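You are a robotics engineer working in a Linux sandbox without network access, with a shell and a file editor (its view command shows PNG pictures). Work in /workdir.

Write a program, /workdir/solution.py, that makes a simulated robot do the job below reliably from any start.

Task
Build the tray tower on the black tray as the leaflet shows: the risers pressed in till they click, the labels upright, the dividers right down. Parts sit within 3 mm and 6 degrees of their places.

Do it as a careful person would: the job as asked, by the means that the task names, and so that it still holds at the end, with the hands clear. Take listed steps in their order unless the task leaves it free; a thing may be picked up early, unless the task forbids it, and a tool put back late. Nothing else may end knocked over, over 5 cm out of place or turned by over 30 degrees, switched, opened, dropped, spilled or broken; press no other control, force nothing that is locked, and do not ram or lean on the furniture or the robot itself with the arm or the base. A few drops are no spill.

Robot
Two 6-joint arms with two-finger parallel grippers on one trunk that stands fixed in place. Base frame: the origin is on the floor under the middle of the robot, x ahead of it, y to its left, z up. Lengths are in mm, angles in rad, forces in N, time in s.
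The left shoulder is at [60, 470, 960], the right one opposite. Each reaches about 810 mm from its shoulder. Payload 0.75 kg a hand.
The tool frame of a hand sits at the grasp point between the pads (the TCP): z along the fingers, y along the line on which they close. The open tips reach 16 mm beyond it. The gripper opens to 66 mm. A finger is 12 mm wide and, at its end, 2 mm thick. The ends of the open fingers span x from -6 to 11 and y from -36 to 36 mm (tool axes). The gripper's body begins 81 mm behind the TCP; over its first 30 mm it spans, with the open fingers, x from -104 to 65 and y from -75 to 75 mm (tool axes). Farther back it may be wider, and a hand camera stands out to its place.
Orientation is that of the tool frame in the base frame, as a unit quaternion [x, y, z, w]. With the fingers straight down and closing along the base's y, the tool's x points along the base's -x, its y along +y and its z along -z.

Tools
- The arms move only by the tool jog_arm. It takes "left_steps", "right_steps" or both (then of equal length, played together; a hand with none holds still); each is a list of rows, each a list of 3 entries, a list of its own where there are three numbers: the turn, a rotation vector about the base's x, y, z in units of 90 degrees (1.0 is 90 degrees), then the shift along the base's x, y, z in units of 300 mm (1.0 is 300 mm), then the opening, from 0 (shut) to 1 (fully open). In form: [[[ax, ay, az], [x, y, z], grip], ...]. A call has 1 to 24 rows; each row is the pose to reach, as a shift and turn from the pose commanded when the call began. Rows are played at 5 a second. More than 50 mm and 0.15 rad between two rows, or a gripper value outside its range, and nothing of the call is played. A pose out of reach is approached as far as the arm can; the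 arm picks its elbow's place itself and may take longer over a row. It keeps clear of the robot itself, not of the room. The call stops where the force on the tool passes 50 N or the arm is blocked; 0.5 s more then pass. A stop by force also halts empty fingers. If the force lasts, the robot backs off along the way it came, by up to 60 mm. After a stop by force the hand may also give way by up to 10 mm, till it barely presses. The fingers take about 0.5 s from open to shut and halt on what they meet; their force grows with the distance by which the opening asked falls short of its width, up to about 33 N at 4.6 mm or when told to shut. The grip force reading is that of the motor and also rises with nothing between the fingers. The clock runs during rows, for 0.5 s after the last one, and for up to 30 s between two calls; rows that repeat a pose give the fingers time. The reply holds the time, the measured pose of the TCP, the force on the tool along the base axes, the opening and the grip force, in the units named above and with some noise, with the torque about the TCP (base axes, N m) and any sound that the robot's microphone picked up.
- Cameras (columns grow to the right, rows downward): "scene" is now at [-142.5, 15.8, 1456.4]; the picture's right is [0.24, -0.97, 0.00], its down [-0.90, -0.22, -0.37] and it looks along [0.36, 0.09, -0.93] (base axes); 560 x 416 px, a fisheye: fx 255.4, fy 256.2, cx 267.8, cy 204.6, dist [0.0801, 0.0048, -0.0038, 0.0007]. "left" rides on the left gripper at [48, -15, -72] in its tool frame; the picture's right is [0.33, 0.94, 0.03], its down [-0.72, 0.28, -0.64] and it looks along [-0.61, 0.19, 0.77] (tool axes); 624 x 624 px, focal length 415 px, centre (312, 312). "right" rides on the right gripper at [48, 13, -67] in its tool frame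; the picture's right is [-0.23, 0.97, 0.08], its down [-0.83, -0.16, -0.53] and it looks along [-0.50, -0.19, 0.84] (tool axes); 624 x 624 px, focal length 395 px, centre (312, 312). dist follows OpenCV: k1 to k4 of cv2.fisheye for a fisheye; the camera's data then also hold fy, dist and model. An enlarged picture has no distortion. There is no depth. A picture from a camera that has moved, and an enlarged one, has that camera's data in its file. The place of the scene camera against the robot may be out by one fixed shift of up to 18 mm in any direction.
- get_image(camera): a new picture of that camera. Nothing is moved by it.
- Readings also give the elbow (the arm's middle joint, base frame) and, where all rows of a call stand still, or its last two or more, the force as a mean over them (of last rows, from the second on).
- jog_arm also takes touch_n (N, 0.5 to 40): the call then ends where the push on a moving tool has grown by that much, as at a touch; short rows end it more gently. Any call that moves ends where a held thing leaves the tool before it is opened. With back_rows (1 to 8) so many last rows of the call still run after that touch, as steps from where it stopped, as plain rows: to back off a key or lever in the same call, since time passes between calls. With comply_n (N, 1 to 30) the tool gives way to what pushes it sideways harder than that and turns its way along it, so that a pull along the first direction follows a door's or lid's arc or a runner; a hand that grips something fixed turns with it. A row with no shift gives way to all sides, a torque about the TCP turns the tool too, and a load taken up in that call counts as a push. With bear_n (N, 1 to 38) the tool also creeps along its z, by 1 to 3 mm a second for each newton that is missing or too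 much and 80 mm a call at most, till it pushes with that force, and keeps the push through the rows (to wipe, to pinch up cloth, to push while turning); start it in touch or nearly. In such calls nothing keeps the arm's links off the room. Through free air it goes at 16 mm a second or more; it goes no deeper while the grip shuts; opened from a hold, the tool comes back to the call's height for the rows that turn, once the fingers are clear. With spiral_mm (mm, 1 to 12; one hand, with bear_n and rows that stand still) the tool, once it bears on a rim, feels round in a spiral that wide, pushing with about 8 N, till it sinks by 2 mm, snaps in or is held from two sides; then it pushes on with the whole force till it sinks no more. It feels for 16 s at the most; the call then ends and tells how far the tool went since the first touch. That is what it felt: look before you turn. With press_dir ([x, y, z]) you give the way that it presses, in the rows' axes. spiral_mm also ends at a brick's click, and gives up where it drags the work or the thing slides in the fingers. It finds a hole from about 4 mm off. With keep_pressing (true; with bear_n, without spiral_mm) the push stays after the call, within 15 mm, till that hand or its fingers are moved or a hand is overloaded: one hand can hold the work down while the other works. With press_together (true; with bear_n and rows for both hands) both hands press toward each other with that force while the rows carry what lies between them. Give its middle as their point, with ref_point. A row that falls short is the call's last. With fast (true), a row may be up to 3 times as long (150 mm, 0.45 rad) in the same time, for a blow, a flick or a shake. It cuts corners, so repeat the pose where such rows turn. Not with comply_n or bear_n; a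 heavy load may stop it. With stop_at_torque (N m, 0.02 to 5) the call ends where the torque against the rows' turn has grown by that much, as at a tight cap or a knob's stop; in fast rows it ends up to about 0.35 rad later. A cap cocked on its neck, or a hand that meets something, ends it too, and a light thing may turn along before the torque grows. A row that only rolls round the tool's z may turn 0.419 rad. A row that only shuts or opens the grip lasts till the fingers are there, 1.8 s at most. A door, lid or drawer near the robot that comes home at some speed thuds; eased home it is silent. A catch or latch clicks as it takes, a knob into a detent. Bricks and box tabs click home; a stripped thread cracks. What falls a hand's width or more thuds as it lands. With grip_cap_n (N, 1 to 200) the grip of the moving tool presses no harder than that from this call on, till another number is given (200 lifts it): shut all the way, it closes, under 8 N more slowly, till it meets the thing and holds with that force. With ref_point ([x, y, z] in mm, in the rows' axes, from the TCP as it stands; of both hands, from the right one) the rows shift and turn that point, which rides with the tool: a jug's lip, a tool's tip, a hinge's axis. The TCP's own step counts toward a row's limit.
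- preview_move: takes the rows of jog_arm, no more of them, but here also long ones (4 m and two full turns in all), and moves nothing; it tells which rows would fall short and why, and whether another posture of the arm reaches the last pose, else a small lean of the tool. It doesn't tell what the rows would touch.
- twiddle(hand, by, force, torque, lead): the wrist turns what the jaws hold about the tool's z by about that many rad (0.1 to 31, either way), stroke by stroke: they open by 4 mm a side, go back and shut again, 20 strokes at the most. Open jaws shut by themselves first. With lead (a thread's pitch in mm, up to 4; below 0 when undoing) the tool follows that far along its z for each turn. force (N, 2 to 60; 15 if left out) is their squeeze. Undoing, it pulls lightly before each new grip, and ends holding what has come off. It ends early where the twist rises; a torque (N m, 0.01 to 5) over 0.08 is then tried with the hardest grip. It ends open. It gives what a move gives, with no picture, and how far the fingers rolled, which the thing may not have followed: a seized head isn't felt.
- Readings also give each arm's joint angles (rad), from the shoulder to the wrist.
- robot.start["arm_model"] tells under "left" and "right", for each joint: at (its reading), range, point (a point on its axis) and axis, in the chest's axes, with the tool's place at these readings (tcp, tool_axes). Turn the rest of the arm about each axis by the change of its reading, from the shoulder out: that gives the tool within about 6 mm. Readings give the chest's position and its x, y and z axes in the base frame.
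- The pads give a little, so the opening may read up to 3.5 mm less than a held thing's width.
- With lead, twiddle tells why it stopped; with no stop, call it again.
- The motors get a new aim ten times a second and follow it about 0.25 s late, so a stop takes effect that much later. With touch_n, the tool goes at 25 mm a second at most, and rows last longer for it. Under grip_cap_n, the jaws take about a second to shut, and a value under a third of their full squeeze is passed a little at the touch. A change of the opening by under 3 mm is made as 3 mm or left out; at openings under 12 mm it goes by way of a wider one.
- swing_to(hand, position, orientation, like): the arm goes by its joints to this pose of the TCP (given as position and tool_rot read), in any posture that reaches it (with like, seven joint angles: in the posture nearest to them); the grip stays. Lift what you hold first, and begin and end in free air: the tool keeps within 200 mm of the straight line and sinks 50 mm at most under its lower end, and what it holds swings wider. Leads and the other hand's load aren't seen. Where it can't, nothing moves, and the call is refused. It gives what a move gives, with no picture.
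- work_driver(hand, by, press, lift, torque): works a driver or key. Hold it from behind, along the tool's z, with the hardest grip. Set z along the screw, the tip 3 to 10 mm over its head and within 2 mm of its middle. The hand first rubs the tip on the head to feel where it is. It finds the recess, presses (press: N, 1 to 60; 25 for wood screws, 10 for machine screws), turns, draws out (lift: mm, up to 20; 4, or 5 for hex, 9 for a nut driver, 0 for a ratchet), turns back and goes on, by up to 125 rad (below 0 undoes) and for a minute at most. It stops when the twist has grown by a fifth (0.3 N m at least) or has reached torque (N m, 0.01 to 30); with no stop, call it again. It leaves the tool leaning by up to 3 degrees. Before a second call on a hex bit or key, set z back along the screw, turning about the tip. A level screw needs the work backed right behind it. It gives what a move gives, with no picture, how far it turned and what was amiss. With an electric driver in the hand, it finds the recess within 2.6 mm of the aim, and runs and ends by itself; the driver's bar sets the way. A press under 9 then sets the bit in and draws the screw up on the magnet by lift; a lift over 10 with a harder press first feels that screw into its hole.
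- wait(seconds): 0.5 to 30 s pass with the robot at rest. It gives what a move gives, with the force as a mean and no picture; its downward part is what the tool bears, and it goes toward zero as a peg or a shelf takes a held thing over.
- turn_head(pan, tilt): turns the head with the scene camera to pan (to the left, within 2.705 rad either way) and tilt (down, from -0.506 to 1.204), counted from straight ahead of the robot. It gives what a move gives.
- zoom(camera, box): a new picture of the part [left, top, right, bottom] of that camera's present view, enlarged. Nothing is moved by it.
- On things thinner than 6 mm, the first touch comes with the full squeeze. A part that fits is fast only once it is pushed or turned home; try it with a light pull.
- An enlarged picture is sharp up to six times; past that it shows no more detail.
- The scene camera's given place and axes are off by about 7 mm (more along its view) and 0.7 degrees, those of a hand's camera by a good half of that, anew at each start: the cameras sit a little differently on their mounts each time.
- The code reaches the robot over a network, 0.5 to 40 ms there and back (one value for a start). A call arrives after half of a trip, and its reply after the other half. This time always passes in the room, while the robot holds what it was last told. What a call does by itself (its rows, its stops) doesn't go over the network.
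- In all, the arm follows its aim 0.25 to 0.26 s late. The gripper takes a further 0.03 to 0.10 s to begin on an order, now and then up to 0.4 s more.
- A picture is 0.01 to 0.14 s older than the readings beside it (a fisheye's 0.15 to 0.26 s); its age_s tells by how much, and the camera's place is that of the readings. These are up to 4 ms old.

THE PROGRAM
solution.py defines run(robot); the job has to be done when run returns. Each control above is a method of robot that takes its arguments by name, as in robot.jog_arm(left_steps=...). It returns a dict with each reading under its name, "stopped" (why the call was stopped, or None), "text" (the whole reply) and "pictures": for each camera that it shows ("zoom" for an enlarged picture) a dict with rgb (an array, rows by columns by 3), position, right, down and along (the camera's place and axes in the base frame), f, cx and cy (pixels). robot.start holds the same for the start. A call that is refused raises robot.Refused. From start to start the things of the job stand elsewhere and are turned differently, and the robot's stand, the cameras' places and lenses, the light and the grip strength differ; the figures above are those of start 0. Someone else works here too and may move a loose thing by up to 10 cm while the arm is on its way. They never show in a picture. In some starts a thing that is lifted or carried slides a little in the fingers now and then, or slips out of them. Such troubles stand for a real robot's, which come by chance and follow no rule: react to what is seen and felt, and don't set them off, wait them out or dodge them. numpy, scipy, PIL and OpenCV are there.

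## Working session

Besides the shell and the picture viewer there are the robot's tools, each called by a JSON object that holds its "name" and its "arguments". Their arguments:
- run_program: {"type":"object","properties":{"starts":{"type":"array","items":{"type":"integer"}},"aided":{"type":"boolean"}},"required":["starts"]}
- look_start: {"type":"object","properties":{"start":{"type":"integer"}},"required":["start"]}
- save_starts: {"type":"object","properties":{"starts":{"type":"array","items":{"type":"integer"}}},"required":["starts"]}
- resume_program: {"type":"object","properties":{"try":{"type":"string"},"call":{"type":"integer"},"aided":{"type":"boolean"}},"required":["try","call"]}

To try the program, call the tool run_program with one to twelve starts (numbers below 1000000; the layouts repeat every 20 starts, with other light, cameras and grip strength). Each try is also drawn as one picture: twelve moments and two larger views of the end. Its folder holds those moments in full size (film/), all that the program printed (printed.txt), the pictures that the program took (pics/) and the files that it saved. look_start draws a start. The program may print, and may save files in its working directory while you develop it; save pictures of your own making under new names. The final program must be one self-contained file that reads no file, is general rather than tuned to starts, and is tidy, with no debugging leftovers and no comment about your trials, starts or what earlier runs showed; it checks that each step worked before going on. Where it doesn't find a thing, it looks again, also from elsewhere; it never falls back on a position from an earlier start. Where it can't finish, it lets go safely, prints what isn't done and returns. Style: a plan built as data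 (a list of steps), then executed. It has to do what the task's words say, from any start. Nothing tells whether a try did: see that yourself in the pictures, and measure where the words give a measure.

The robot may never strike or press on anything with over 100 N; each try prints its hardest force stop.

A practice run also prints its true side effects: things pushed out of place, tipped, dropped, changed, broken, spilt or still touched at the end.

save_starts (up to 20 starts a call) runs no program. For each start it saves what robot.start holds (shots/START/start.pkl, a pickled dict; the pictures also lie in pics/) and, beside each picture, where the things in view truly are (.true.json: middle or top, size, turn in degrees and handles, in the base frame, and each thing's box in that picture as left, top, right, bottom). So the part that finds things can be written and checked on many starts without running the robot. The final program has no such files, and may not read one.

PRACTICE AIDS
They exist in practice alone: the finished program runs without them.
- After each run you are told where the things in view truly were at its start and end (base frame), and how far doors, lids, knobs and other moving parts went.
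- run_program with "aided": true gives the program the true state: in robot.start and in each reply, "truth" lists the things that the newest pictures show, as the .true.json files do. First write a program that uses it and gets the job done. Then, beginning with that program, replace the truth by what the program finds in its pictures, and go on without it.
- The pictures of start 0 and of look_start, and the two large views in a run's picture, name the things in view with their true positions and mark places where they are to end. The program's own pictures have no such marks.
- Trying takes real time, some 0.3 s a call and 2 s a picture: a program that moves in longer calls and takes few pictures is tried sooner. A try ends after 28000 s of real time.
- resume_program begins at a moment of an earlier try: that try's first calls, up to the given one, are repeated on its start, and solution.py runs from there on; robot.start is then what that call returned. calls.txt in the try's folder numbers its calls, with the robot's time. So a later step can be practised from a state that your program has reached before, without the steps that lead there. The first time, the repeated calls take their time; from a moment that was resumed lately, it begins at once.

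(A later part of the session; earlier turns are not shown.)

```bash
cd /workdir; cat src/d_kin.py src/e_world.py src/f_arm.py
```

```text
# ---------------------------------------------------------------------------
# Kinematics of one arm
# ---------------------------------------------------------------------------

class Chain:
    """Six joints: swing, shoulder, elbow, forearm roll, wrist and tool roll, counted alike for both arms."""
    AXES = np.array([Z, Y, Y, Z, Y, Z])
    MOVING = [0, 1, 3, 4, 5, 6]

    def __init__(self, model, chest):
        points = np.array(model["point"]) + chest
        self.shoulder = points[1]
        self.forearm = norm(points[5] - points[3])
        self.hand = norm(np.array(model["tcp"]) + chest - points[5])
        stated = np.array(model["axis"])[self.MOVING]
        rotation, self.signs = np.eye(3), np.ones(6)
        for j, angle in enumerate(np.array(model["at"])[self.MOVING]):
            self.signs[j] = np.sign(stated[j] @ rotation @ self.AXES[j])
            rotation = rotation @ rotation_of(self.AXES[j] * angle * self.signs[j])
            if j == 1:
                self.upper = (rotation.T @ (points[3] - points[1])) * (1, 0, 1)
        self.crank = np.arctan2(self.upper[0], self.upper[2])
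        self.limits = np.sort(np.array(model["range"])[self.MOVING] * self.signs[:, None])
        self.links = np.array([0 * Z, self.upper, self.forearm * Z, 0 * Z, 0 * Z, self.hand * Z])

    def forward(self, angles):
        """The tool's pose, and each joint's place and axis."""
        rotation, point, points, axes = np.eye(3), self.shoulder, [], []
        for axis, angle, link in zip(self.AXES, angles, self.links):
            points.append(point)
            axes.append(rotation @ axis)
            rotation = rotation @ rotation_of(axis * angle)
            point = point + rotation @ link
        return pose(rotation, point), np.array(points), np.array(axes)

    def jacobian(self, angles):
        tool, points, axes = self.forward(angles)
        return np.c_[np.cross(axes, tool[:3, 3] - points), axes].T

    def inverse(self, tool):
        """Joint angles with the elbow up, for a pose or an array of them; out of reach, those of the straight arm."""
        x, y, z = np.moveaxis(tool[..., :3, 3] - self.hand * tool[..., :3, 2] - self.shoulder, -1, 0)
        upper, square = norm(self.upper), x * x + y * y + z * z
        bend = np.arccos(np.clip((square - upper ** 2 - self.forearm ** 2) / (2 * upper * self.forearm), -1, 1))
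        lift = np.arctan2(self.forearm * np.sin(bend), upper + self.forearm * np.cos(bend))
        swing, shoulder, elbow = np.arctan2(y, x), np.arctan2(np.hypot(x, y), z) - lift - self.crank, bend + self.crank
        x, y, z = np.moveaxis(tool[..., :3, :3], (-2, -1), (0, 1))
        x, y = x * np.cos(swing) + y * np.sin(swing), y * np.cos(swing) - x * np.sin(swing)
        pitch = shoulder + elbow
        x, z = x * np.cos(pitch) - z * np.sin(pitch), z * np.cos(pitch) + x * np.sin(pitch)
        return np.stack([swing, shoulder, elbow, np.arctan2(y[2], x[2]),
                         np.arccos(np.clip(z[2], -1, 1)), np.arctan2(z[1], -z[0])], -1)

    def limbs(self, angles):
        """Frames at the shoulder and the elbow, with z along the upper arm and the forearm."""
        _, points, axes = self.forward(angles)
        return [pose(np.c_[np.cross(axes[1], along), axes[1], along], point)
                for point, along in zip(points[1:3], unit(np.diff(points[1:4], axis=0)))]


# ---------------------------------------------------------------------------
# What is believed about the room: a tree of poses with one joint Gaussian over their errors
# ---------------------------------------------------------------------------

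def doubt(x=0.0, y=0.0, z=0.0, roll=0.0, pitch=0.0, yaw=0.0):
    """Standard deviations of a pose, given in mm and degrees."""
    return np.array([x, y, z, roll * DEG, pitch * DEG, yaw * DEG])


def all_round(mm, degrees):
    return doubt(mm, mm, mm, degrees, degrees, degrees)


def flat(mm, degrees):
    return doubt(mm, mm, yaw=degrees)


def lever(arm):
    """Maps a twist about one point to the same twist about a point that lies the arm away from it."""
    return np.block([[np.eye(3), np.cross(np.eye(3), arm).T], [np.zeros((3, 3)), np.eye(3)]])


class Node:
    """A pose against a parent's, with six unknowns: a twist in the parent's axes."""

    def __init__(self, world, parent, local, sigma=doubt(), shape=None, name=""):
        self.world, self.shape, self.name = world, shape, name
        self.span = world.enlist(self)
        self.put(parent, local, sigma)

    @property
    def scale(self):
        return 1.0

    def frame(self):
        if self.parent is None:
            return self.local
        return self.parent.frame() @ pose(self.local[:3, :3], self.local[:3, 3] * self.parent.scale)

    def sized(self, frame=None):
        """The map from the shape's own measures to the room, where it is or with its origin at a frame."""
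        return (self.frame() if frame is None else frame) * (self.scale, self.scale, self.scale, 1)

    def put(self, parent, local, sigma):
        self.parent, self.local = parent, local
        self.world.covariance[self.span] = self.world.covariance[:, self.span] = 0
        self.loosen(sigma)

    def attach(self, parent, sigma=doubt(), frame=None):
        """Hands the node on to another parent, where it is or at a frame in the room."""
        local = inv(parent.frame()) @ (self.frame() if frame is None else frame)
        self.put(parent, pose(local[:3, :3], local[:3, 3] / parent.scale), sigma)

    def loosen(self, sigma, pivot=None):
        """Allows for a move of that size, turning about a point of the parent or its own origin."""
        spread = np.diag(sigma) if pivot is None else lever(self.local[:3, 3] - pivot) * sigma
        self.world.covariance[self.span, self.span] += spread @ spread.T

    def correct(self, step):
        self.local = nudged(self.local, np.r_[step[:3] / (self.parent.scale if self.parent else 1), step[3:]])

    def influence(self, point):
        """The twist about a point of the room that each of the six unknowns brings about."""
        axes = self.parent.frame()[:3, :3] if self.parent else np.eye(3)
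        return lever(point - self.frame()[:3, 3]) @ np.kron(np.eye(2), axes)

    def lineage(self):
        return [self] + (self.parent.lineage() if self.parent else [])

    def motion(self, point):
        """The same for all unknowns, of which the first is the kit's relative scale."""
        out = np.zeros((6, len(self.world.covariance)))
        for node in self.lineage():
            out[:, node.span] = node.influence(point)
            if isinstance(node.parent, Thing):
                out[:3, 0] += node.frame()[:3, 3] - node.parent.frame()[:3, 3]
        return out


class Thing(Node):
    """A piece of the kit; without a parent, it is not known where it is."""

    def __init__(self, world, kind):
        super().__init__(world, None, pose(), shape=kind.shape, name=kind.name)
        self.kind, self.misses = kind, 0
        self.lifted = self.clicked = self.fitted = False

    @property
    def scale(self):
        return self.world.scale

    def middle(self):
        return carry(self.sized(), self.shape.middle)

    def corners(self):
        return carry(self.sized(), self.shape.corners)

    def lose(self, misses=0):
        self.misses += misses
        self.put(None, self.frame(), doubt())

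    def is_elusive(self):
        """Whether it has fallen or been missed twice running, so that only a close look can be trusted."""
        return self.misses >= 2

    def in_hand(self):
        return any(isinstance(node, Joints) for node in self.lineage())

    def unsettle(self, times=1.0):
        """Allows for so many times the little that a thing may have moved unseen, in a hand or on its support."""
        if self.in_hand():
            self.loosen(times * doubt(0.7, 0.15, 0.7, 0.7, 1.5, 0.3), PINCH)
            return
        sigma = times * all_round(0.5, 0.5 / self.shape.radius / DEG)
        if isinstance(self.parent, Thing):
            self.loosen(sigma / 4 if self.fitted else sigma)
            self.parent.unsettle(times)
        else:
            self.loosen(sigma if self.kind.raised else sigma * (1, 1, 0, 0, 0, 1))


class Joints(Node):
    """An arm's tool against its base; the six unknowns are the errors of the joint readings."""

    def __init__(self, world, parent, chain, angles):
        self.chain, self.angles, self.offsets = chain, angles, np.zeros(6)
        super().__init__(world, parent, chain.forward(angles)[0], np.array([1.3, 0.7, 0.7, 3.5, 2.8, 2.8]) * DEG)

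    def correct(self, step):
        self.offsets = self.offsets + step
        self.local = self.chain.forward(self.angles + self.offsets)[0]

    def influence(self, point):
        return super().influence(point) @ self.chain.jacobian(self.angles + self.offsets)


class World:
    def __init__(self):
        self.scale, self.covariance, self.nodes = 1.0, np.array([[0.06 ** 2]]), []

    def enlist(self, node):
        self.nodes.append(node)
        self.covariance = np.pad(self.covariance, (0, 6))
        return slice(len(self.covariance) - 6, len(self.covariance))

    def bodies(self):
        return [node for node in self.nodes if node.shape and node.parent]

    def correct(self, step):
        self.scale *= 1 + step[0]
        for node in self.nodes:
            node.correct(step[node.span])

    def snapshot(self):
        return self.scale, self.covariance.copy(), [dict(vars(node)) for node in self.nodes]

    def restore(self, snapshot):
        self.scale, self.covariance = snapshot[0], snapshot[1].copy()
        for node, state in zip(self.nodes, snapshot[2]):
            vars(node).update(state)


class Look:
    """Things fitted to shots, each a view and its camera's node. Nothing is believed till it is accepted."""
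    UNITS = np.array([1, 1, 1, 60, 60, 60])

    def __init__(self, world, shots, things, tries=1500, hiding=None):
        self.world, self.things = world, things
        bodies = things + [body for body in (world.bodies() if hiding is None else hiding) if body not in things]
        slopes = np.array([[self.slope(camera, thing) for thing in things] for _, camera in shots])
        weighed = (slopes * self.UNITS[:, None]).reshape(-1, slopes.shape[-1])
        variances, axes = np.linalg.eigh(weighed @ world.covariance @ weighed.T)
        kept = variances >= min(0.03 ** 2, variances.max())
        self.gain = world.covariance @ weighed.T @ axes[:, kept] / np.sqrt(variances[kept])
        sights = [Sight(view, [body.shape for body in bodies],
                        self.arranger([inv(camera.frame()) @ body.sized() for body in bodies], slope @ self.gain),
                        len(things)) for (view, camera), slope in zip(shots, slopes)]
        self.fit = Fit(sights, kept.sum(), tries)

    @staticmethod
    def slope(camera, thing):
        """How the thing seems to move before the camera with each unknown."""
        eye, place = camera.frame(), thing.frame()[:3, 3]
        out = thing.motion(place) - camera.motion(place)
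        if isinstance(thing, Thing):
            out[:3, 0] -= place - eye[:3, 3]
        return np.kron(np.eye(2), eye[:3, :3].T) @ out

    @classmethod
    def spot(cls, camera, thing, slack):
        """Notes that a thing lies within some mm of the camera's ray on which it is believed to be."""
        world, ray = thing.world, unit(carry(inv(camera.frame()), thing.frame()[:3, 3]))
        slope = np.cross(np.eye(3), ray) @ cls.slope(camera, thing)[:3]
        shared = world.covariance @ slope.T
        world.covariance -= shared @ inv(slope @ shared + slack ** 2 * np.eye(3)) @ shared.T

    @staticmethod
    def arranger(frames, twists):
        return lambda x: [nudged(frame, twist) for frame, twist in zip(frames, twists @ x)] + frames[len(twists):]

    def tally(self, thing):
        """How many pixels of the thing's edges should show, and the share of them that does."""
        index = self.things.index(thing)
        seen = sum(sight.weight[sight.owner == index].sum() for sight in self.fit.sights)
        found = sum(sight.weight[(sight.owner == index) & sight.found].sum() for sight in self.fit.sights)
        return seen, found / max(seen, 1.0)

    def follow(self):
        """Moves the belief to the fit without growing any surer."""
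        self.world.correct(self.gain @ self.fit.x)

    def accept(self):
        self.follow()
        self.world.covariance -= self.gain @ (np.eye(len(self.fit.x)) - self.fit.covariance) @ self.gain.T


def observe(world, shots, things, tries=1500):
    """Fits things to shots, each also from farther off if it fits poorly. Gives those that are not recognised."""
    def fitted(chosen, count):
        Look(world, shots, chosen, count).follow()
        return Look(world, shots, chosen, tries=0)

    start, look = world.snapshot(), fitted(things, tries)
    for thing in things:
        for times in (6, 15) if thing.in_hand() else (6,):
            share, before = look.tally(thing)[1], world.snapshot()
            if share < 0.75:
                thing.unsettle(times)
                if fitted([thing], 3000).fit.support > share + 0.08:
                    look = Look(world, shots, things, tries=0)
                else:
                    world.restore(before)
    missed = [thing for thing in things if look.tally(thing)[1] < 0.45]
    if missed:
        world.restore(start)
    else:
        look.accept()
    return missed


# ---------------------------------------------------------------------------
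# The arms and the cameras
# ---------------------------------------------------------------------------

FULL_OPENING = 66.0
FINGERS, FINGER_EDGES, PALM = [finger(1), finger(-1)], [finger_edges(1), finger_edges(-1)], palm()
LIMBS = [limb(45, 150, 330), limb(36, -30, 300)]


class Trouble(Exception):
    """Something went otherwise than planned."""


class Stopped(Trouble):
    """The robot has cut a move short."""


class Arm:
    STICTION = np.array([2.2, 13.5, 7.0, 1.7, 3.0, 2.2]) / 1000     # how far a joint trails its aim
    STIFFNESS = np.array([89.0, 210.0, 370.0, 80.0, 90.0, 35.0]) * 1000
    PLAY = all_round(0.45, 0.14)

    def __init__(self, robot, world, name):
        self.robot, self.world, self.name, self.reply, self.other = robot, world, name, robot.start, None
        self.side = 1 if name == "left" else -1
        self.chain = Chain(robot.start["arm_model"][name], np.array(robot.start["chest position"]))
        self.aim, self.opening = self.chain.inverse(self.reading()), FULL_OPENING
        self.held, self.grasp, self.exit, self.clicked = None, None, None, False
        self.base = Node(world, None, pose())
        self.base.loosen(doubt(6, 4, 3, 0.3, 0.3, 0.1), self.chain.shoulder)
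        self.joints = Joints(world, self.base, self.chain, self.aim)
        self.hand = Node(world, self.joints, pose(), self.PLAY, PALM)
        self.fingers = [Node(world, self.hand, pose(), shape=shape) for shape in FINGERS]
        self.mount = Node(world, self.hand, pose(), all_round(3.5, 0.25))
        self.camera = Node(world, self.mount, pose())
        self.limbs = [Node(world, self.base, pose(), shape=shape) for shape in LIMBS]
        self.limits = self.chain.limits + (0.02, -0.02)
        self.limits[[2, 4], 0] = self.chain.crank + 0.25, 0.17       # a straight elbow or wrist can't be steered
        self.note(robot.start)

    def read(self, what):
        return np.array(self.reply[f"{self.name}_{what}"])

    def reading(self):
        return pose(Rotation.from_quat(self.read("tool_rot")).as_matrix(), self.read("position"))

    @property
    def angles(self):
        return self.joints.angles

    def note(self, reply):
        """Takes in new readings. What was learnt of the hand's play fades as the arm moves on."""
        self.reply = reply
        angles = self.chain.inverse(self.reading())
        kept = np.exp(-norm(angles - self.angles) / 0.6)
        self.joints.angles = angles
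        self.joints.correct(np.zeros(6))
        self.hand.local = nudged(pose(), kept * twist_to(self.hand.local, pose()))
        self.world.covariance[self.hand.span] *= kept
        self.world.covariance[:, self.hand.span] *= kept
        self.hand.loosen(self.PLAY * np.sqrt(1 - kept ** 2))
        for node, side in zip(self.fingers, (1, -1)):
            node.local = shift(y=side * self.read("grip_width") / 2)
        for node, frame in zip(self.limbs, self.chain.limbs(angles + self.joints.offsets)):
            node.local = frame

    def strain(self, angles, leeway=0.0):
        """How awkward postures are; endless beyond the joints' limits."""
        spare = np.minimum(angles - self.limits[:, 0], self.limits[:, 1] - angles)
        cost = 5 * (np.maximum((0.28, 0.28, 0.6, 0.38, 0.48, 0.38) - spare, 0) ** 2).sum(-1)
        cost += 0.12 * angles[..., 3] ** 2 + 0.02 * angles[..., 5] ** 2
        return np.where((spare + leeway).min(-1) > 0.06, cost, np.inf)

    def tool_at(self, angles):
        return self.base.frame() @ self.chain.forward(angles + self.joints.offsets)[0] @ self.hand.local

    def solve(self, tool):
        """The joint readings at which the tool truly has that pose."""
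        return self.chain.inverse(inv(self.base.frame()) @ tool @ inv(self.hand.local)) - self.joints.offsets

    def drawn_in(self, tool, rise, back):
        """The joint readings for a pose so much higher and nearer to the shoulder."""
        return self.solve(shift(*rise * Z - back * unit((tool[:3, 3] - self.chain.shoulder) * (1, 1, 0))) @ tool)

    def send(self, aims):
        """Plays aims for the joints, one to a row."""
        for first in range(0, len(aims), 24):
            start, batch = self.chain.forward(self.aim)[0], aims[first:first + 24]
            twists = [twist_to(self.chain.forward(aim)[0], start) for aim in batch]
            rows = [[(t[3:] / (90 * DEG)).tolist(), (t[:3] / 300).tolist(), self.opening / FULL_OPENING]
                    for t in twists]
            try:
                reply = self.robot.jog_arm(**{f"{self.name}_steps": rows})
            except self.robot.Refused as refusal:
                raise Trouble(f"a move of the {self.name} arm was refused: {refusal}") from refusal
            self.note(reply)
            self.other.note(reply)
            stopped = "out of reach" if "out of reach" in reply["text"] else reply["stopped"]
            self.aim = self.angles if stopped else batch[-1]
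            self.clicked |= "heard: snap" in reply["text"]
            self.check_hold()
            self.other.check_hold()
            if stopped:
                raise Stopped(f"the {self.name} arm was stopped: {stopped}")

    def check_hold(self):
        if self.held and not self.feels_part():
            part, self.held = self.held, None
            part.lose(2)
            raise Trouble(f"the {part.name} has slipped out of the fingers")

    def ramp(self, start, end, stride):
        """Aims from one toward another, within the limits and with the tool going at most a stride of mm to a row."""
        end = np.clip(end, *self.limits.T)
        steps = [self.chain.jacobian(start + share * (end - start)) @ (end - start) for share in (0, 0.25, 0.5, 0.75, 1)]
        rows = max(max(norm(step[:3]) / stride, norm(step[3:]) / min(0.13, stride / 150)) for step in steps)
        return list(np.linspace(start, end, int(rows) + 2)[1:])

    def follow(self, path, stride=35.0, rest=1):
        """Goes through free air by way of joint angles, leading each joint by its stiction."""
        aims, last, lead = [self.aim], self.angles, np.clip(self.aim - self.angles, -self.STICTION, self.STICTION)
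        for angles in path:
            before, last = last, angles
            lead = np.where(abs(angles - before) > 0.0008, np.sign(angles - before) * self.STICTION, lead)
            aims += self.ramp(aims[-1], angles + lead, stride)
        self.send(aims[1:] + aims[-1:] * rest)
        dragged = (self.angles - before) * np.sign(lead) > 0.002
        self.aim = self.angles + np.where(dragged, lead, np.clip(self.aim - self.angles, -self.STICTION, self.STICTION))

    def glide(self, tool, stride=12.0, rest=1):
        """Goes straight to a pose nearby."""
        start = self.hand.frame()
        twist = twist_to(tool, start)
        shares = np.linspace(0, 1, int(norm(twist[:3]) / 15) + 2)[1:]
        self.follow([self.solve(nudged(start, share * twist)) for share in shares], stride, rest)

    def settle(self, tool, points, tolerance):
        """Moves toward a pose till the given points of the tool are within a tolerance."""
        for _ in range(3):
            if norm((carry(self.hand.frame(), points) - carry(tool, points)) * (1, 1, 0.5), axis=-1).max() > tolerance:
                self.follow([self.solve(tool)], 10.0)

    def bear(self, tool, trim, force):
        """Aims for a pose with a trim, and so far beyond it that the soft joints push down there with a force."""
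        angles = self.solve(shift(*trim) @ tool)
        lead = np.clip((self.solve(shift(z=-1 - force / 8) @ tool) - self.angles) / 0.001, -1, 1) * self.STICTION
        wrench = np.r_[-Z, np.cross(tool[:3, :3] @ PINCH, -Z)] * force
        aim = angles + lead + self.chain.jacobian(angles + self.joints.offsets).T @ wrench / self.STIFFNESS
        self.send(self.ramp(self.aim, aim, 6.0))

    def miss(self, tool):
        return carry(self.hand.frame(), PINCH) - carry(tool, PINCH)

    def press(self, tool, limit, beyond=0.0, sway=0 * X, detour=lambda height: 0 * X):
        """Pushes down to a pose or some mm beyond, harder where it sticks, up to a force or a click.

        Where it sticks well short of the pose, it also sways from side to side, ever wider. Tells how far short it ends.
        """
        force, trim, step, stalls, height = 0.0, np.zeros(3), 3.0, 0, self.miss(tool)[2]
        with suppress(Stopped):
            while height > 1 - beyond and not self.clicked:
                swaying = sway.any() and height > 3
                aside = detour(height) + swaying * sway * max(stalls - 1, 0) * (-1) ** stalls
                self.bear(shift(*aside + max(height - step, -beyond - 1) * Z) @ tool, trim, force)
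                miss = self.miss(tool) - detour(height)
                gained, height = height - miss[2], min(height, miss[2])
                stalls = stalls + 1 if gained < 0.8 else 0
                if stalls > 1 + 4 * swaying and force >= limit:
                    break
                trim = np.clip(trim - 0.5 * miss * (1, 1, 0), -3 - force / 3, 3 + force / 3)
                force = np.clip(force + (2.2 + force / 16 if stalls else (step - gained) / 2), 0, limit)
                step = np.clip(2 * gained, 1.0, 4.0)
        if stalls or beyond:
            self.send(self.ramp(self.aim, self.angles, 15.0))
        return self.miss(tool)[2]

    def grip(self, opening):
        self.opening = float(opening)
        self.send([self.aim] * 3)

    def feels_part(self):
        return self.grasp.width * 0.6 - 0.8 < self.read("grip_width") < self.grasp.width * 1.2 + 3

    def take(self, part):
        """Notes that the part is now centred between the shut fingers."""
        local = max(inv(self.hand.frame()) @ part.frame() @ part.kind.turns,
                    key=lambda local: np.trace(local[:3, :3] @ self.grasp.rotation))
        part.put(self.hand, shift(y=-carry(part.sized(local), self.grasp.point)[1]) @ local, doubt())
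        part.loosen(doubt(1, 0.4, 1, 3, 2, 1), PINCH)
        self.held, self.exit = part, None
        part.shape, part.misses, part.lifted, part.clicked = part.kind.shape, 0, True, False

    def withdraw(self):
        """Leaves a tight place by the way that was noted on entering it; fingers that carry nothing open first."""
        if self.opening == 0 and not self.held:
            self.grip(self.grasp.opening)
        way_out, self.exit = self.exit, None
        if way_out is not None:
            self.glide(way_out, 8.0 if self.held else 12.0)
        if self.angles[2] < self.limits[2, 0] + 0.08:
            self.follow([self.drawn_in(self.hand.frame(), 0, 15)])

    def shoot(self):
        view = View(self.robot.get_image(camera=self.name)["pictures"][self.name])
        self.camera.local = inv(self.reading()) @ view.stated
        return view, self.camera

    def find_fingers(self):
        """Learns from a picture of the fingers where the camera sits on the hand."""
        for node, shape in zip(self.fingers, FINGER_EDGES):
            node.shape = shape
            node.put(self.hand, node.local, doubt(0.1, 0.2, 0.1))
        look = Look(self.world, [self.shoot()], self.fingers, hiding=[])
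        if look.fit.support > 0.55:
            look.accept()
        for node, shape in zip(self.fingers, FINGERS):
            node.shape = shape
        return look.fit.support > 0.55


class Head:
    POSES = [(0.0, 0.85), (0.15, 0.72), (-0.15, 0.95)]      # pan and tilt

    def __init__(self, robot, world):
        self.robot, self.camera, self.lens = robot, Node(world, None, pose()), None

    def face(self, pan, tilt):
        self.robot.turn_head(pan=pan, tilt=tilt)
        self.lens = self.robot.get_image(camera="scene")["pictures"]["scene"]
        self.camera.put(None, View(self.lens).stated, all_round(11, 0.6))

    def shoot(self, points, margin=6):
        """An enlarged picture that holds these points of the room."""
        x, y, z = carry(inv(self.camera.frame()), points).T
        angle = np.arctan2(np.hypot(x, y), z)
        radius = angle * np.polyval(np.r_[self.lens["dist"][::-1], 1], angle ** 2) / np.hypot(x, y)
        pixels = np.c_[self.lens["cx"] + self.lens["f"] * radius * x, self.lens["cy"] + self.lens["fy"] * radius * y]
        size = np.array(self.lens["rgb"].shape[1::-1])
        half = np.clip(np.ptp(pixels, axis=0).max() / 2 + margin, 42, size.min() / 2 - 1)
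        middle = np.clip((pixels.min(0) + pixels.max(0)) / 2, half, size - half)
        box = [int(edge) for edge in np.r_[middle - half, middle + half]]
        return View(self.robot.zoom(camera="scene", box=box)["pictures"]["zoom"]), self.camera
```

```bash
cd /workdir; cat src/g_kit.py src/h_bench.py
```

```text
# ---------------------------------------------------------------------------
# The kinds of parts, and the ways to hold them
# ---------------------------------------------------------------------------

class Grasp:
    """Fingers on a point of a part, closing along y of the given axes and tilted from their z about it."""
    LEEWAY = 0.0

    def __init__(self, point, tilt, flip, width, cost=0.0, seats=True, axes=pose(), pad=PINCH):
        self.point, self.pad, self.width, self.seats = np.array(point, float), pad, width, seats
        self.rotation = (axes @ turn(Y, np.pi - tilt * DEG) @ turn(Z, np.pi * flip))[:3, :3]
        self.cost = cost + (tilt / 80) ** 2
        self.opening = width + 13

    def frame(self, scale):
        return pose(self.rotation, self.point * scale - self.rotation @ self.pad)


class PresentGrasp(Grasp):
    """The grasp that an arm truly has on its part, for which some mm less room have to do."""
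    LEEWAY = 2.5

    def __init__(self, arm):
        grip = inv(arm.held.local)
        super().__init__(carry(grip, PINCH) / arm.held.scale, 0, 0, arm.grasp.width, seats=arm.grasp.seats)
        self.rotation = grip[:3, :3]


def tray_grasps(offsets, width):
    return [Grasp((x, side * (HALF_WIDTH - width / 2), 13), tilt, flip, width, (tilt / 45) ** 2)
            for x, side, tilt, flip in product(offsets, (-1, 1), range(-50, 51, 10), (0, 1))]


def plate_grasps(offsets):
    return [Grasp((x, 0, PLATE_HEIGHT - 5), tilt, flip, 2 * PLATE_HALF, abs(x) / 60)
            for x, tilt, flip in product(offsets, range(-60, 61, 10), (0, 1))]


def edge_grasps(offset):
    """Across the two long edges of a plate that lies flat, with the very tips of the fingers."""
    return [Grasp((x, -abs(tilt) / 12, PLATE_HEIGHT / 2), tilt, flip, PLATE_HEIGHT, 1 + abs(tilt) / 30,
                  seats=False, axes=turn(X, np.pi / 2), pad=(2.9, 0, 13.0))
            for x, tilt, flip in product((-offset, offset), range(-30, 31, 15), (0, 1))]


def riser_grasps():
    """High or low on the body; the widest tilts are for a riser that lies."""
    return [Grasp((0, 0, z), tilt, flip, 2 * RISER_RADIUS, cost) for z, cost, widest in ((57, 0, 98), (28, 0.4, 126))
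            for tilt, flip in product([*range(0, 70, 7), *range(70, widest + 1, 14)], (0, 1))]


def pin_grasps():
    """On a riser's upper pin, with the fingers' lowest corner just over the shoulder."""
    return [Grasp((tilt / 8 - 5, 0, UPPER_SHOULDER + 2.7), tilt, flip, 2 * PIN_RADIUS, pad=corner)
            for tilt, (flip, corner) in product(range(0, 71, 7), enumerate([(8, 0, 15.8), (-2.1, 0, 15.4)]))]


class Kind:
    """A part looks the same in so many turns about z, and its foot is entry over its place when it meets its seat.

    The forces are those with which it is set on the seat's rim, pushed in, and pressed home by one of the presses.
    In its holder its foot is raised over the table, and sunk so deep in the holder.
    """

    def __init__(self, name, shape, turns, entry=0.0, forces=(), grasps=(), presses=(), raised=0.0, sunk=0.0):
        self.name, self.shape, self.entry, self.forces = name, shape, entry, forces
        self.turns = np.array([turn(Z, 2 * np.pi * k / turns) for k in range(turns)])
        self.grasps, self.presses, self.raised, self.stored = grasps, presses, raised, shape.above(sunk)
        self.dip = 3.0 if shape.high[1] == PLATE_HALF else 0.0      # by how much one corner goes ahead

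    def toppled(self, lean):
        """The attitude after a fall to one side by so many degrees, with the lowest corner at height 0."""
        return shift(z=-carry(turn(X, lean * DEG), self.shape.corners)[:, 2].min()) @ turn(X, lean * DEG)


BLACK_TRAY, BLUE_TRAY = (Kind(f"{colour} tray", memo_tray(colour), 1, RISER_LENGTH - UPPER_SHOULDER, (7, 8, 14),
                              tray_grasps([2], WALL), tray_grasps([-60, 60], WALL)) for colour in ("black", "blue"))
PEN_TRAY = Kind("pen tray", pen_tray(), 2, RISER_LENGTH - UPPER_SHOULDER, (7, 8, 14),
                tray_grasps([0], WALL + 5.15), tray_grasps([-28, 28], WALL))
GREEN_LABEL, RED_LABEL = (Kind(f"{colour} label", plate(colour, 60), 2, 14.5, (4, 5, 7),
                               plate_grasps([0, -18, 18]) + edge_grasps(14), plate_grasps([0]), 6.0, 8.0) for colour in ("green", "red"))
LONG_DIVIDER = Kind("long divider", plate("teal", 228.5, NOTCHES, (0, 14)), 2, PLATE_HEIGHT, (4, 6, 12),
                    plate_grasps([-14, 14, -40, 40]) + edge_grasps(20), plate_grasps([-80, -28, 28, 80]), 5.0, 9.0)
SHORT_DIVIDER = Kind("short divider", plate("orange", 168.5, [0], (14, PLATE_HEIGHT)), 2, PLATE_HEIGHT, (4, 6, 12),
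                     plate_grasps([-16, 16, -36, 36]) + edge_grasps(20), plate_grasps([-55, -20, 20, 55]), 5.0, 9.0)
RISER = Kind("riser", riser(), 24, LOWER_SHOULDER, (6, 28, 34), riser_grasps(), pin_grasps(), RACK_FLOOR, 17.0)
RACK = Kind("rack", block(160, 66, RACK_HEIGHT), 2)

TRAYS = [BLUE_TRAY, BLACK_TRAY, PEN_TRAY]
KIT = [*TRAYS, LONG_DIVIDER, *[SHORT_DIVIDER] * 3, GREEN_LABEL, RED_LABEL, RACK, *[RISER] * 8]


class Seat(namedtuple("Seat", "base local")):
    """A part's place on a tray or the table."""

    def frame(self):
        return self.base.frame() @ pose(self.local[:3, :3], self.local[:3, 3] * self.base.scale)

    def with_base(self, part):
        return [part] + [self.base] * isinstance(self.base, Thing)

    def nearest(self, part):
        """The place, in that one of the part's look-alike turns which is nearest to its present one."""
        return max(self.frame() @ part.kind.turns, key=lambda frame: frame[:3, 0] @ part.frame()[:3, 0])

    def misfit(self, part, points):
        return carry(part.sized(), points) - carry(part.sized(self.nearest(part)), points)

    def rise(self, part):
        return self.misfit(part, part.shape.corners)[:, 2].max()

    def has_entered(self, part):
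        return self.rise(part) < part.kind.entry - 4 + part.kind.dip / 2 and norm(self.misfit(part, (0, 0, 0))[:2]) < 3.5

    def is_home(self, part, presses):
        """Whether a part is right down; the more presses it has had, the more a small rise is put down to the eye."""
        if part.kind is RISER:
            return part.clicked or presses > 2 and self.rise(part) < 0.8
        return self.rise(part) < 1 + 0.4 * presses

    def keep(self, part):
        part.attach(self.base, all_round(0.3, 0.3 / part.shape.radius / DEG))
        part.fitted = True


# ---------------------------------------------------------------------------
# Finding the things on the table with the scene camera
# ---------------------------------------------------------------------------

Rest = namedtuple("Rest", "shape height attitudes sigma mark", defaults=[doubt(), None])
Guess = namedtuple("Guess", "camera shape support frame sigma score", defaults=[doubt(), 1.0])
RISER_FOOT, RISER_HEAD = ("black", LOWER_SHOULDER / 2 * Z), ("steel", UPPER_SHOULDER * Z)


def on_level(shot, pixels, z):
    """Where the rays of these pixels pass a height."""
    view, camera = shot
    eye = camera.frame()
    rays = view.rays(pixels) @ eye[:3, :3].T
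    return eye[:3, 3] + rays * (z - eye[2, 3]) / np.minimum(rays[:, 2:], -0.01)


def pixels_of(shot, points):
    return shot[0].project(carry(inv(shot[1].frame()), points))


def owners(shot, bodies, pixels):
    """For each pixel the index of the body that it shows, -1 for none."""
    frames = [inv(shot[1].frame()) @ body.sized() for body in bodies]
    return first_hits(shot[0], [body.shape for body in bodies], frames, pixels)[1]


def around(point, reach):
    return point + reach * np.array([X, -X, Y, -Y, Z / 2])


def within(spot, reach):
    """A test for places that lie, seen from above, within reach of a spot."""
    return lambda places: norm((places - spot)[:, :2], axis=1) < reach


def print_on(shot, label):
    """The brightness on a grid over that face of a label which the shot shows."""
    side = -np.sign(carry(inv(label.frame()), shot[1].frame()[:3, 3])[1])
    grid = np.array(list(product(range(-24, 25), [-PLATE_HALF], range(9, 20)))) * (side, side, 1)
    return View.sample(shot[0].logs, pixels_of(shot, carry(label.sized(), grid))).sum(1)


class Bench:
    AREA = np.array([[180.0, -720.0], [900.0, 720.0]])      # the part of the table that the arms can reach

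    def __init__(self, robot, world):
        self.world, self.head = world, Head(robot, world)
        self.table = Node(world, None, shift(z=750), doubt(z=12), Shape("").box(0, 1200, -999, 999, -99, 0).finish())
        self.trunk = Node(world, None, pose(), shape=trunk())
        self.leaflet, self.clutter = Node(world, None, pose()), Node(world, None, pose())
        self.things = [Thing(world, kind) for kind in KIT]
        self.tower, = self.all(BLACK_TRAY)
        self.labels = self.colour = None
        self.tiles, self.shots, self.prints = [], [], {}

    def all(self, kind):
        return [thing for thing in self.things if thing.kind is kind]

    def obstacles(self):
        return [node for node in (self.table, self.trunk, self.leaflet, self.clutter) if node.shape] + self.world.bodies()

    def top_tray(self):
        return max([self.tower] + [thing for thing in self.things if thing.kind in TRAYS and thing.fitted],
                   key=lambda tray: tray.middle()[2])

    def level(self):
        return self.table.frame()[2, 3]

    def under(self, point):
        """Where a part would land that fell from a point."""
        top = self.top_tray().middle()
        return np.r_[point[:2], top[2] if norm((point - top)[:2]) < 140 else self.level()]

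    def look_through(self, tiles):
        """Takes these shots for the searches to come, and notes the bare table's colour in them."""
        self.tiles, self.shots = tiles, []
        grid, colours = list(product(range(250, 650, 10), range(-600, 700, 10), [self.level()])), []
        for tile in tiles[:2]:
            pixels = pixels_of(tile, grid)
            colours += list(View.sample(tile[0].soft, pixels)[tile[0].inside(pixels) & (owners(tile, self.world.bodies(), pixels) < 0)])
        if len(colours) > 30:
            self.colour = np.median(sorted(colours, key=sum)[len(colours) // 2:], axis=0)

    def close_up(self, points):
        """An enlarged picture that holds the points; a recent one of this survey serves again."""
        for shot in sorted(self.shots, key=lambda shot: -shot[0].focal):
            if shot[0].inside(pixels_of(shot, points), 6).all():
                return shot
        self.shots = self.shots[-2:] + [self.head.shoot(points)]
        return self.shots[-1]

    def guesses(self, shot, thing, rest, allowed):
        """The poses at rest in which the thing's outline best meets the picture's edges.

        Its middle, or a mark on it, is tried on each pixel of the right colour that is not accounted for.
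        """
        view, eye, shape = shot[0], inv(shot[1].frame()), rest.shape
        material, anchor = rest.mark or (shape.material, shape.middle)
        pixels = np.argwhere(view.mask(material, self.colour))[:, ::-1]
        distance = 1.28 * (shot[1].frame()[2, 3] - self.level())
        stride = max(1, int(np.clip(shape.radius / 20, 1.5, 8) * view.focal / distance))
        pixels = pixels[(pixels % stride == 0).all(1)]
        middles = np.array([carry(thing.sized(attitude), anchor) for attitude in rest.attitudes])
        places = on_level(shot, pixels, self.level() + rest.height + middles[0, 2])
        keep = ((places[:, :2] > self.AREA[0]) & (places[:, :2] < self.AREA[1])).all(1) & allowed(places)
        keep &= (rest.height < 50) | within(self.tower.middle(), 150)(places)
        if self.leaflet.shape:
            keep &= (carry(inv(self.leaflet.local), places)[:, 0] < 0) | (owners(shot, [self.leaflet], pixels) < 0)
        materials = shape.material, LOOK_ALIKES.get(shape.material), "robot"
        alike = [body for body in self.world.bodies() if body.shape.material in materials and body is not thing]
        for aside in (-2, 0, 2):
            keep[keep] = owners(shot, alike, pixels[keep] + (aside, 0)) < 0
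        places, found = places[keep], []
        cells = np.round((places[:, :2] - places[:1, :2]) / (0.44 * distance)) @ (1, 100)
        for cell, (attitude, middle) in product(np.unique(cells), zip(rest.attitudes, middles)):
            origins = places[cells == cell] - middle
            frame = eye @ thing.sized(shift(*origins.mean(0)) @ attitude)
            sight = Sight(view, [shape], lambda _: [frame], 1)
            sight.select(None, 150)
            if len(sight.rows) > 10 and view.inside(view.project(carry(frame, shape.corners))).mean() > 0.7:
                for i, score in sight.best_shifts((origins - origins.mean(0)) @ eye[:3, :3].T, stride / 2 + 1):
                    found.append(Guess(shot[1], shape, self.table, shift(*origins[i]) @ attitude, rest.sigma, score))
        return found

    def best_guesses(self, shots, thing, rests, allowed, apart, count):
        """The best few guesses that lie some mm apart."""
        guesses = [guess for shot, rest in product(shots, rests) for guess in self.guesses(shot, thing, rest, allowed)]
        best = []
        for guess in sorted(guesses, key=lambda guess: -guess.score):
            if len(best) < count and all(norm((guess.frame - other.frame) * (40, 40, 40, 1)) > apart for other in best):
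                best.append(guess)
        return best

    def is_credible(self, thing, shot):
        """A thing does not reach into the table, and a riser that lies shows its black pin."""
        if thing.kind is RISER and lean_of(thing.frame()) > 1:
            shades = View.sample(shot[0].logs, pixels_of(shot, carry(thing.sized(), np.outer(range(60), Z))))
            if shades[3:15].mean() > shades[24:].mean() - 0.35:
                return False
        return thing.corners()[:, 2].min() > self.level() - 12

    def merit(self, look, shot):
        """The share of a fitted thing's edges that show in a shot and are not the edges of another known thing.

        Edges of a rare direction count for more, since long sides fit almost anywhere.
        """
        sight, eye = next((s for s in look.fit.sights if s.view is shot[0]), None), shot[1].frame()[:3, 3]
        if not sight or not self.is_credible(look.things[0], shot):
            return 0.0
        others = [carry(body.sized(), body.shape.contour(carry(inv(body.sized()), eye))[:, :3])
                  for body in self.things if body.parent and body not in look.things]
        fresh = KDTree(pixels_of(shot, np.concatenate(others))).query(sight.pixels)[0] > 2 if others else True
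        directions = sight.directions() % (View.BINS // 2)
        weight = sight.weight / np.sqrt(np.bincount(directions, sight.weight)[directions] + 10)
        return weight @ (sight.found & fresh) / (weight @ np.where(fresh | ~sight.found, 1, 0.5) + 2)

    def try_guesses(self, shots, thing, guesses, least=0.6):
        """Fits the thing from each guess and keeps the best fit, if it is a good one."""
        before, best = self.world.snapshot(), None
        root, slack = self.tower if thing.fitted else thing, 2 + thing.shape.radius / 40
        for guess in guesses:
            thing.shape = guess.shape
            root.attach(guess.support, guess.sigma + flat(500, min(8.0, 1.6 * slack / thing.shape.radius / DEG)),
                        guess.frame @ inv(thing.frame()) @ root.frame())
            Look.spot(guess.camera, thing, slack)
            Look(self.world, shots, [thing]).follow()
            look = Look(self.world, shots, [thing], tries=0)
            look.accept()
            merit = np.mean([self.merit(look, shot) for shot in shots])
            if merit > least:
                best, least = self.world.snapshot(), merit
            self.world.restore(before)
        self.world.restore(best or before)
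        return best is not None

    def search_near(self, thing, rests, spot, reach, allowed=None, least=0.6):
        shots = [self.close_up(around(spot, reach + thing.shape.radius))]
        apart = max(8.0, np.median(thing.shape.high - thing.shape.low) / 4)
        guesses = self.best_guesses(shots, thing, rests, allowed or within(spot, reach), apart, 5)
        return self.try_guesses(shots, thing, guesses, least)

    def leads(self, thing, rests, count):
        """The spots where something like the thing seems to be."""
        return [carry(thing.sized(guess.frame), thing.shape.middle)
                for guess in self.best_guesses(self.tiles, thing, rests, within(0, np.inf), 130, count)]

    @staticmethod
    def headings(kind, span):
        return [turn(Z, yaw) for yaw in np.arange(0, span - 0.01, min(15 * DEG, 14 / kind.shape.radius))]

    def stored(self, kind):
        return Rest(kind.stored, kind.raised, self.headings(kind, 2 * np.pi / len(kind.turns)))

    def falls(self, kind, leans=(90,)):
        """The ways in which a dropped part may lie or lean, on the table or on other things. Trays stay flat."""
        top = self.top_tray().frame()[2, 3] - self.level() + (100 if kind in TRAYS else 50)
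        return [Rest(kind.shape, height, [heading @ kind.toppled(lean) for heading in self.headings(kind, 2 * np.pi)],
                     doubt(z=12, roll=9, pitch=9), (RISER_FOOT if lean > 60 else RISER_HEAD) * (kind is RISER))
                for height, lean in product(np.arange(0, top, 28), (0,) if kind in TRAYS else leans)]

    def stands(self, kind):
        """The ways in which it may be left standing, in its holder, on the table or on the tower."""
        stored = self.stored(kind)._replace(sigma=doubt(z=4, roll=3, pitch=3), mark=RISER_HEAD * (kind is RISER))
        return [stored._replace(shape=kind.shape, height=height)
                for height in {0, round(self.top_tray().frame()[2, 3] - self.level())}] + [stored]

    def search_rack(self, riser):
        """Looks for a riser in the rack's holes, then beside them, where it stands loose."""
        rack, = self.all(RACK)
        if not rack.parent:
            return False
        shot = self.close_up(around(rack.middle() + 30 * Z, 115))
        taken = [other.frame()[:3, 3] for other in self.all(RISER) if other.parent] + [np.zeros(3)]
        for foot in sorted(carry(rack.sized(), RACK_HOLES), key=norm):
            guess = Guess(shot[1], RISER.stored, self.table, shift(*foot))
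            if norm(taken - foot, axis=1).min() > 12 and self.try_guesses([shot], riser, [guess], 0.5):
                return True
        return self.search_near(riser, [self.stored(RISER)], rack.middle() + 30 * Z, 77,
                                lambda places: rack.shape.distance(carry(inv(rack.sized()), places) * (1, 1, 0)) < 25, 0.5)

    def is_stored(self, part):
        """Whether a part is still in its holder."""
        rack, = self.all(RACK)
        if part.kind is RISER and rack.parent:
            return norm(carry(rack.sized(), RACK_HOLES) - part.frame()[:3, 3], axis=1).min() < 12
        return not part.lifted

    def find_at(self, thing, support, frame):
        shot = self.close_up(around(carry(thing.sized(frame), thing.shape.middle), thing.shape.radius + 30))
        return self.try_guesses([shot], thing, [Guess(shot[1], thing.shape, support, frame)], 0.5)

    def find(self, thing):
        """Looks for a lost thing wherever it may stand as it was laid out."""
        if thing.kind is RISER:
            return self.search_rack(thing)
        rests = [self.stored(thing.kind)]
        return any(self.search_near(thing, rests, spot, 30) for spot in self.leads(thing, rests, 5))

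    def find_anyhow(self, thing, spot):
        """Looks round a spot for a thing that stands, lies or leans. A label's top is told by its print."""
        kind, near = thing.kind, within(spot, 130)
        guesses = [guess for shot in self.tiles for rests in (self.stands(kind), self.falls(kind), self.falls(kind, (20, 42, 66)))
                   for guess in self.best_guesses([shot], thing, rests, near, 25, 6)]
        if self.try_guesses(self.tiles, thing, guesses, 0.55) and thing in self.prints and lean_of(thing.frame()) > 0.6:
            seen = sum(print_on(shot, thing) for shot in self.tiles)
            if np.vdot(seen - seen[::-1], self.prints[thing]) < 0:
                thing.attach(self.table, all_round(2, 4), thing.frame() @ shift(z=PLATE_HEIGHT * thing.scale) @ turn(Y, np.pi))

    def find_tower(self):
        """Looks for the tower by its top tray."""
        top = self.top_tray()
        attitudes = [turn(Z, yaw * DEG) @ pose(top.frame()[:3, :3]) for yaw in range(-40, 41, 5)]
        rest = Rest(top.shape, top.frame()[2, 3] - self.level(), attitudes)
        return self.find_at(top, self.table, top.frame()) or self.search_near(top, [rest], top.middle(), 130, least=0.5)

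    def patches(self, view, material):
        _, _, stats, centres = cv2.connectedComponentsWithStats(view.mask(material, self.colour))
        return centres[1:][stats[1:, cv2.CC_STAT_AREA] > 12]

    def read_leaflet(self):
        """Finds the leaflet by its drawings of the two labels and the blue tray; the upper label comes first."""
        shot, record = self.tiles[0], 12.0
        drawn = np.array([on_leaflet(158.8, 224.3), on_leaflet(58.2, 136.1), on_leaflet(359.5, 227.0)])
        outline = (drawn - drawn.mean(0)) @ (1, 1j, 0)
        for labels in permutations((GREEN_LABEL, RED_LABEL)):
            patches = [self.patches(shot[0], kind.shape.material) for kind in (*labels, BLUE_TRAY)]
            for *pixels, size in product(*patches, np.arange(0.8, 1.3, 0.005)):
                points = on_level(shot, np.array(pixels), self.level() + size * drawn[:, 2:])
                seen = (points - points.mean(0)) @ (1, 1j, 0)
                yaw = np.angle(np.vdot(outline, seen))
                miss = norm(seen - size * np.exp(1j * yaw) * outline)
                if miss < record and abs(yaw) < 45 * DEG:
                    record, self.labels, self.leaflet.shape = miss, labels, leaflet(size)
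                    self.leaflet.local = shift(*points.mean(0)) @ turn(Z, yaw) @ shift(*-size * drawn.mean(0))

    def find_clutter(self):
        """Puts a post over each wooden foot that is not the kit's."""
        shape, found = Shape(""), [thing for thing in self.things if thing.parent]
        for tile in self.tiles[1:]:
            mask = cv2.morphologyEx(tile[0].mask("wood", self.colour), cv2.MORPH_OPEN, np.ones((3, 3)))
            count, blobs = cv2.connectedComponents(mask)
            for k in range(1, count):
                points = on_level(tile, np.argwhere(blobs == k)[:, ::-1], self.level() + 8)
                (x0, y0, _), (x1, y1, _) = points.min(0) - 4, points.max(0) + 4
                apart = all(thing.shape.distance(carry(inv(thing.sized()), points)).min() > 4 + 3 * thing.kind.raised
                            for thing in found)
                if apart and len(points) > 30 and max(x1 - x0, y1 - y0) < 150 and 200 < x1 < 900:
                    shape.box(x0, x1, y0, y1, self.level(), self.level() + 68)
        self.clutter.shape = shape.finish() if shape.solids else None

    def missing(self):
        return [thing for thing in self.things if not thing.parent]

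    def survey(self):
        """Finds all that stands on the table, from pictures of its middle, its left and its right."""
        self.look_through([self.head.shoot(list(product((300, 850), sides, [self.level()])))
                           for sides in ((-430, 430), (100, 800), (-720, -100))])
        if not self.labels:
            self.read_leaflet()
        if self.tower.parent:
            self.find_tower()
        for thing in self.things:
            if thing.parent is self.table and thing is not self.tower:
                thing.lose()
                self.find_at(thing, self.table, thing.frame())
        for thing in self.missing() * 2:
            if not thing.parent and not thing.is_elusive():
                self.find(thing)
        for label in self.all(GREEN_LABEL) + self.all(RED_LABEL):
            if label.parent and label not in self.prints:
                self.prints[label] = print_on(self.close_up(label.corners()), label)
        self.find_clutter()
```

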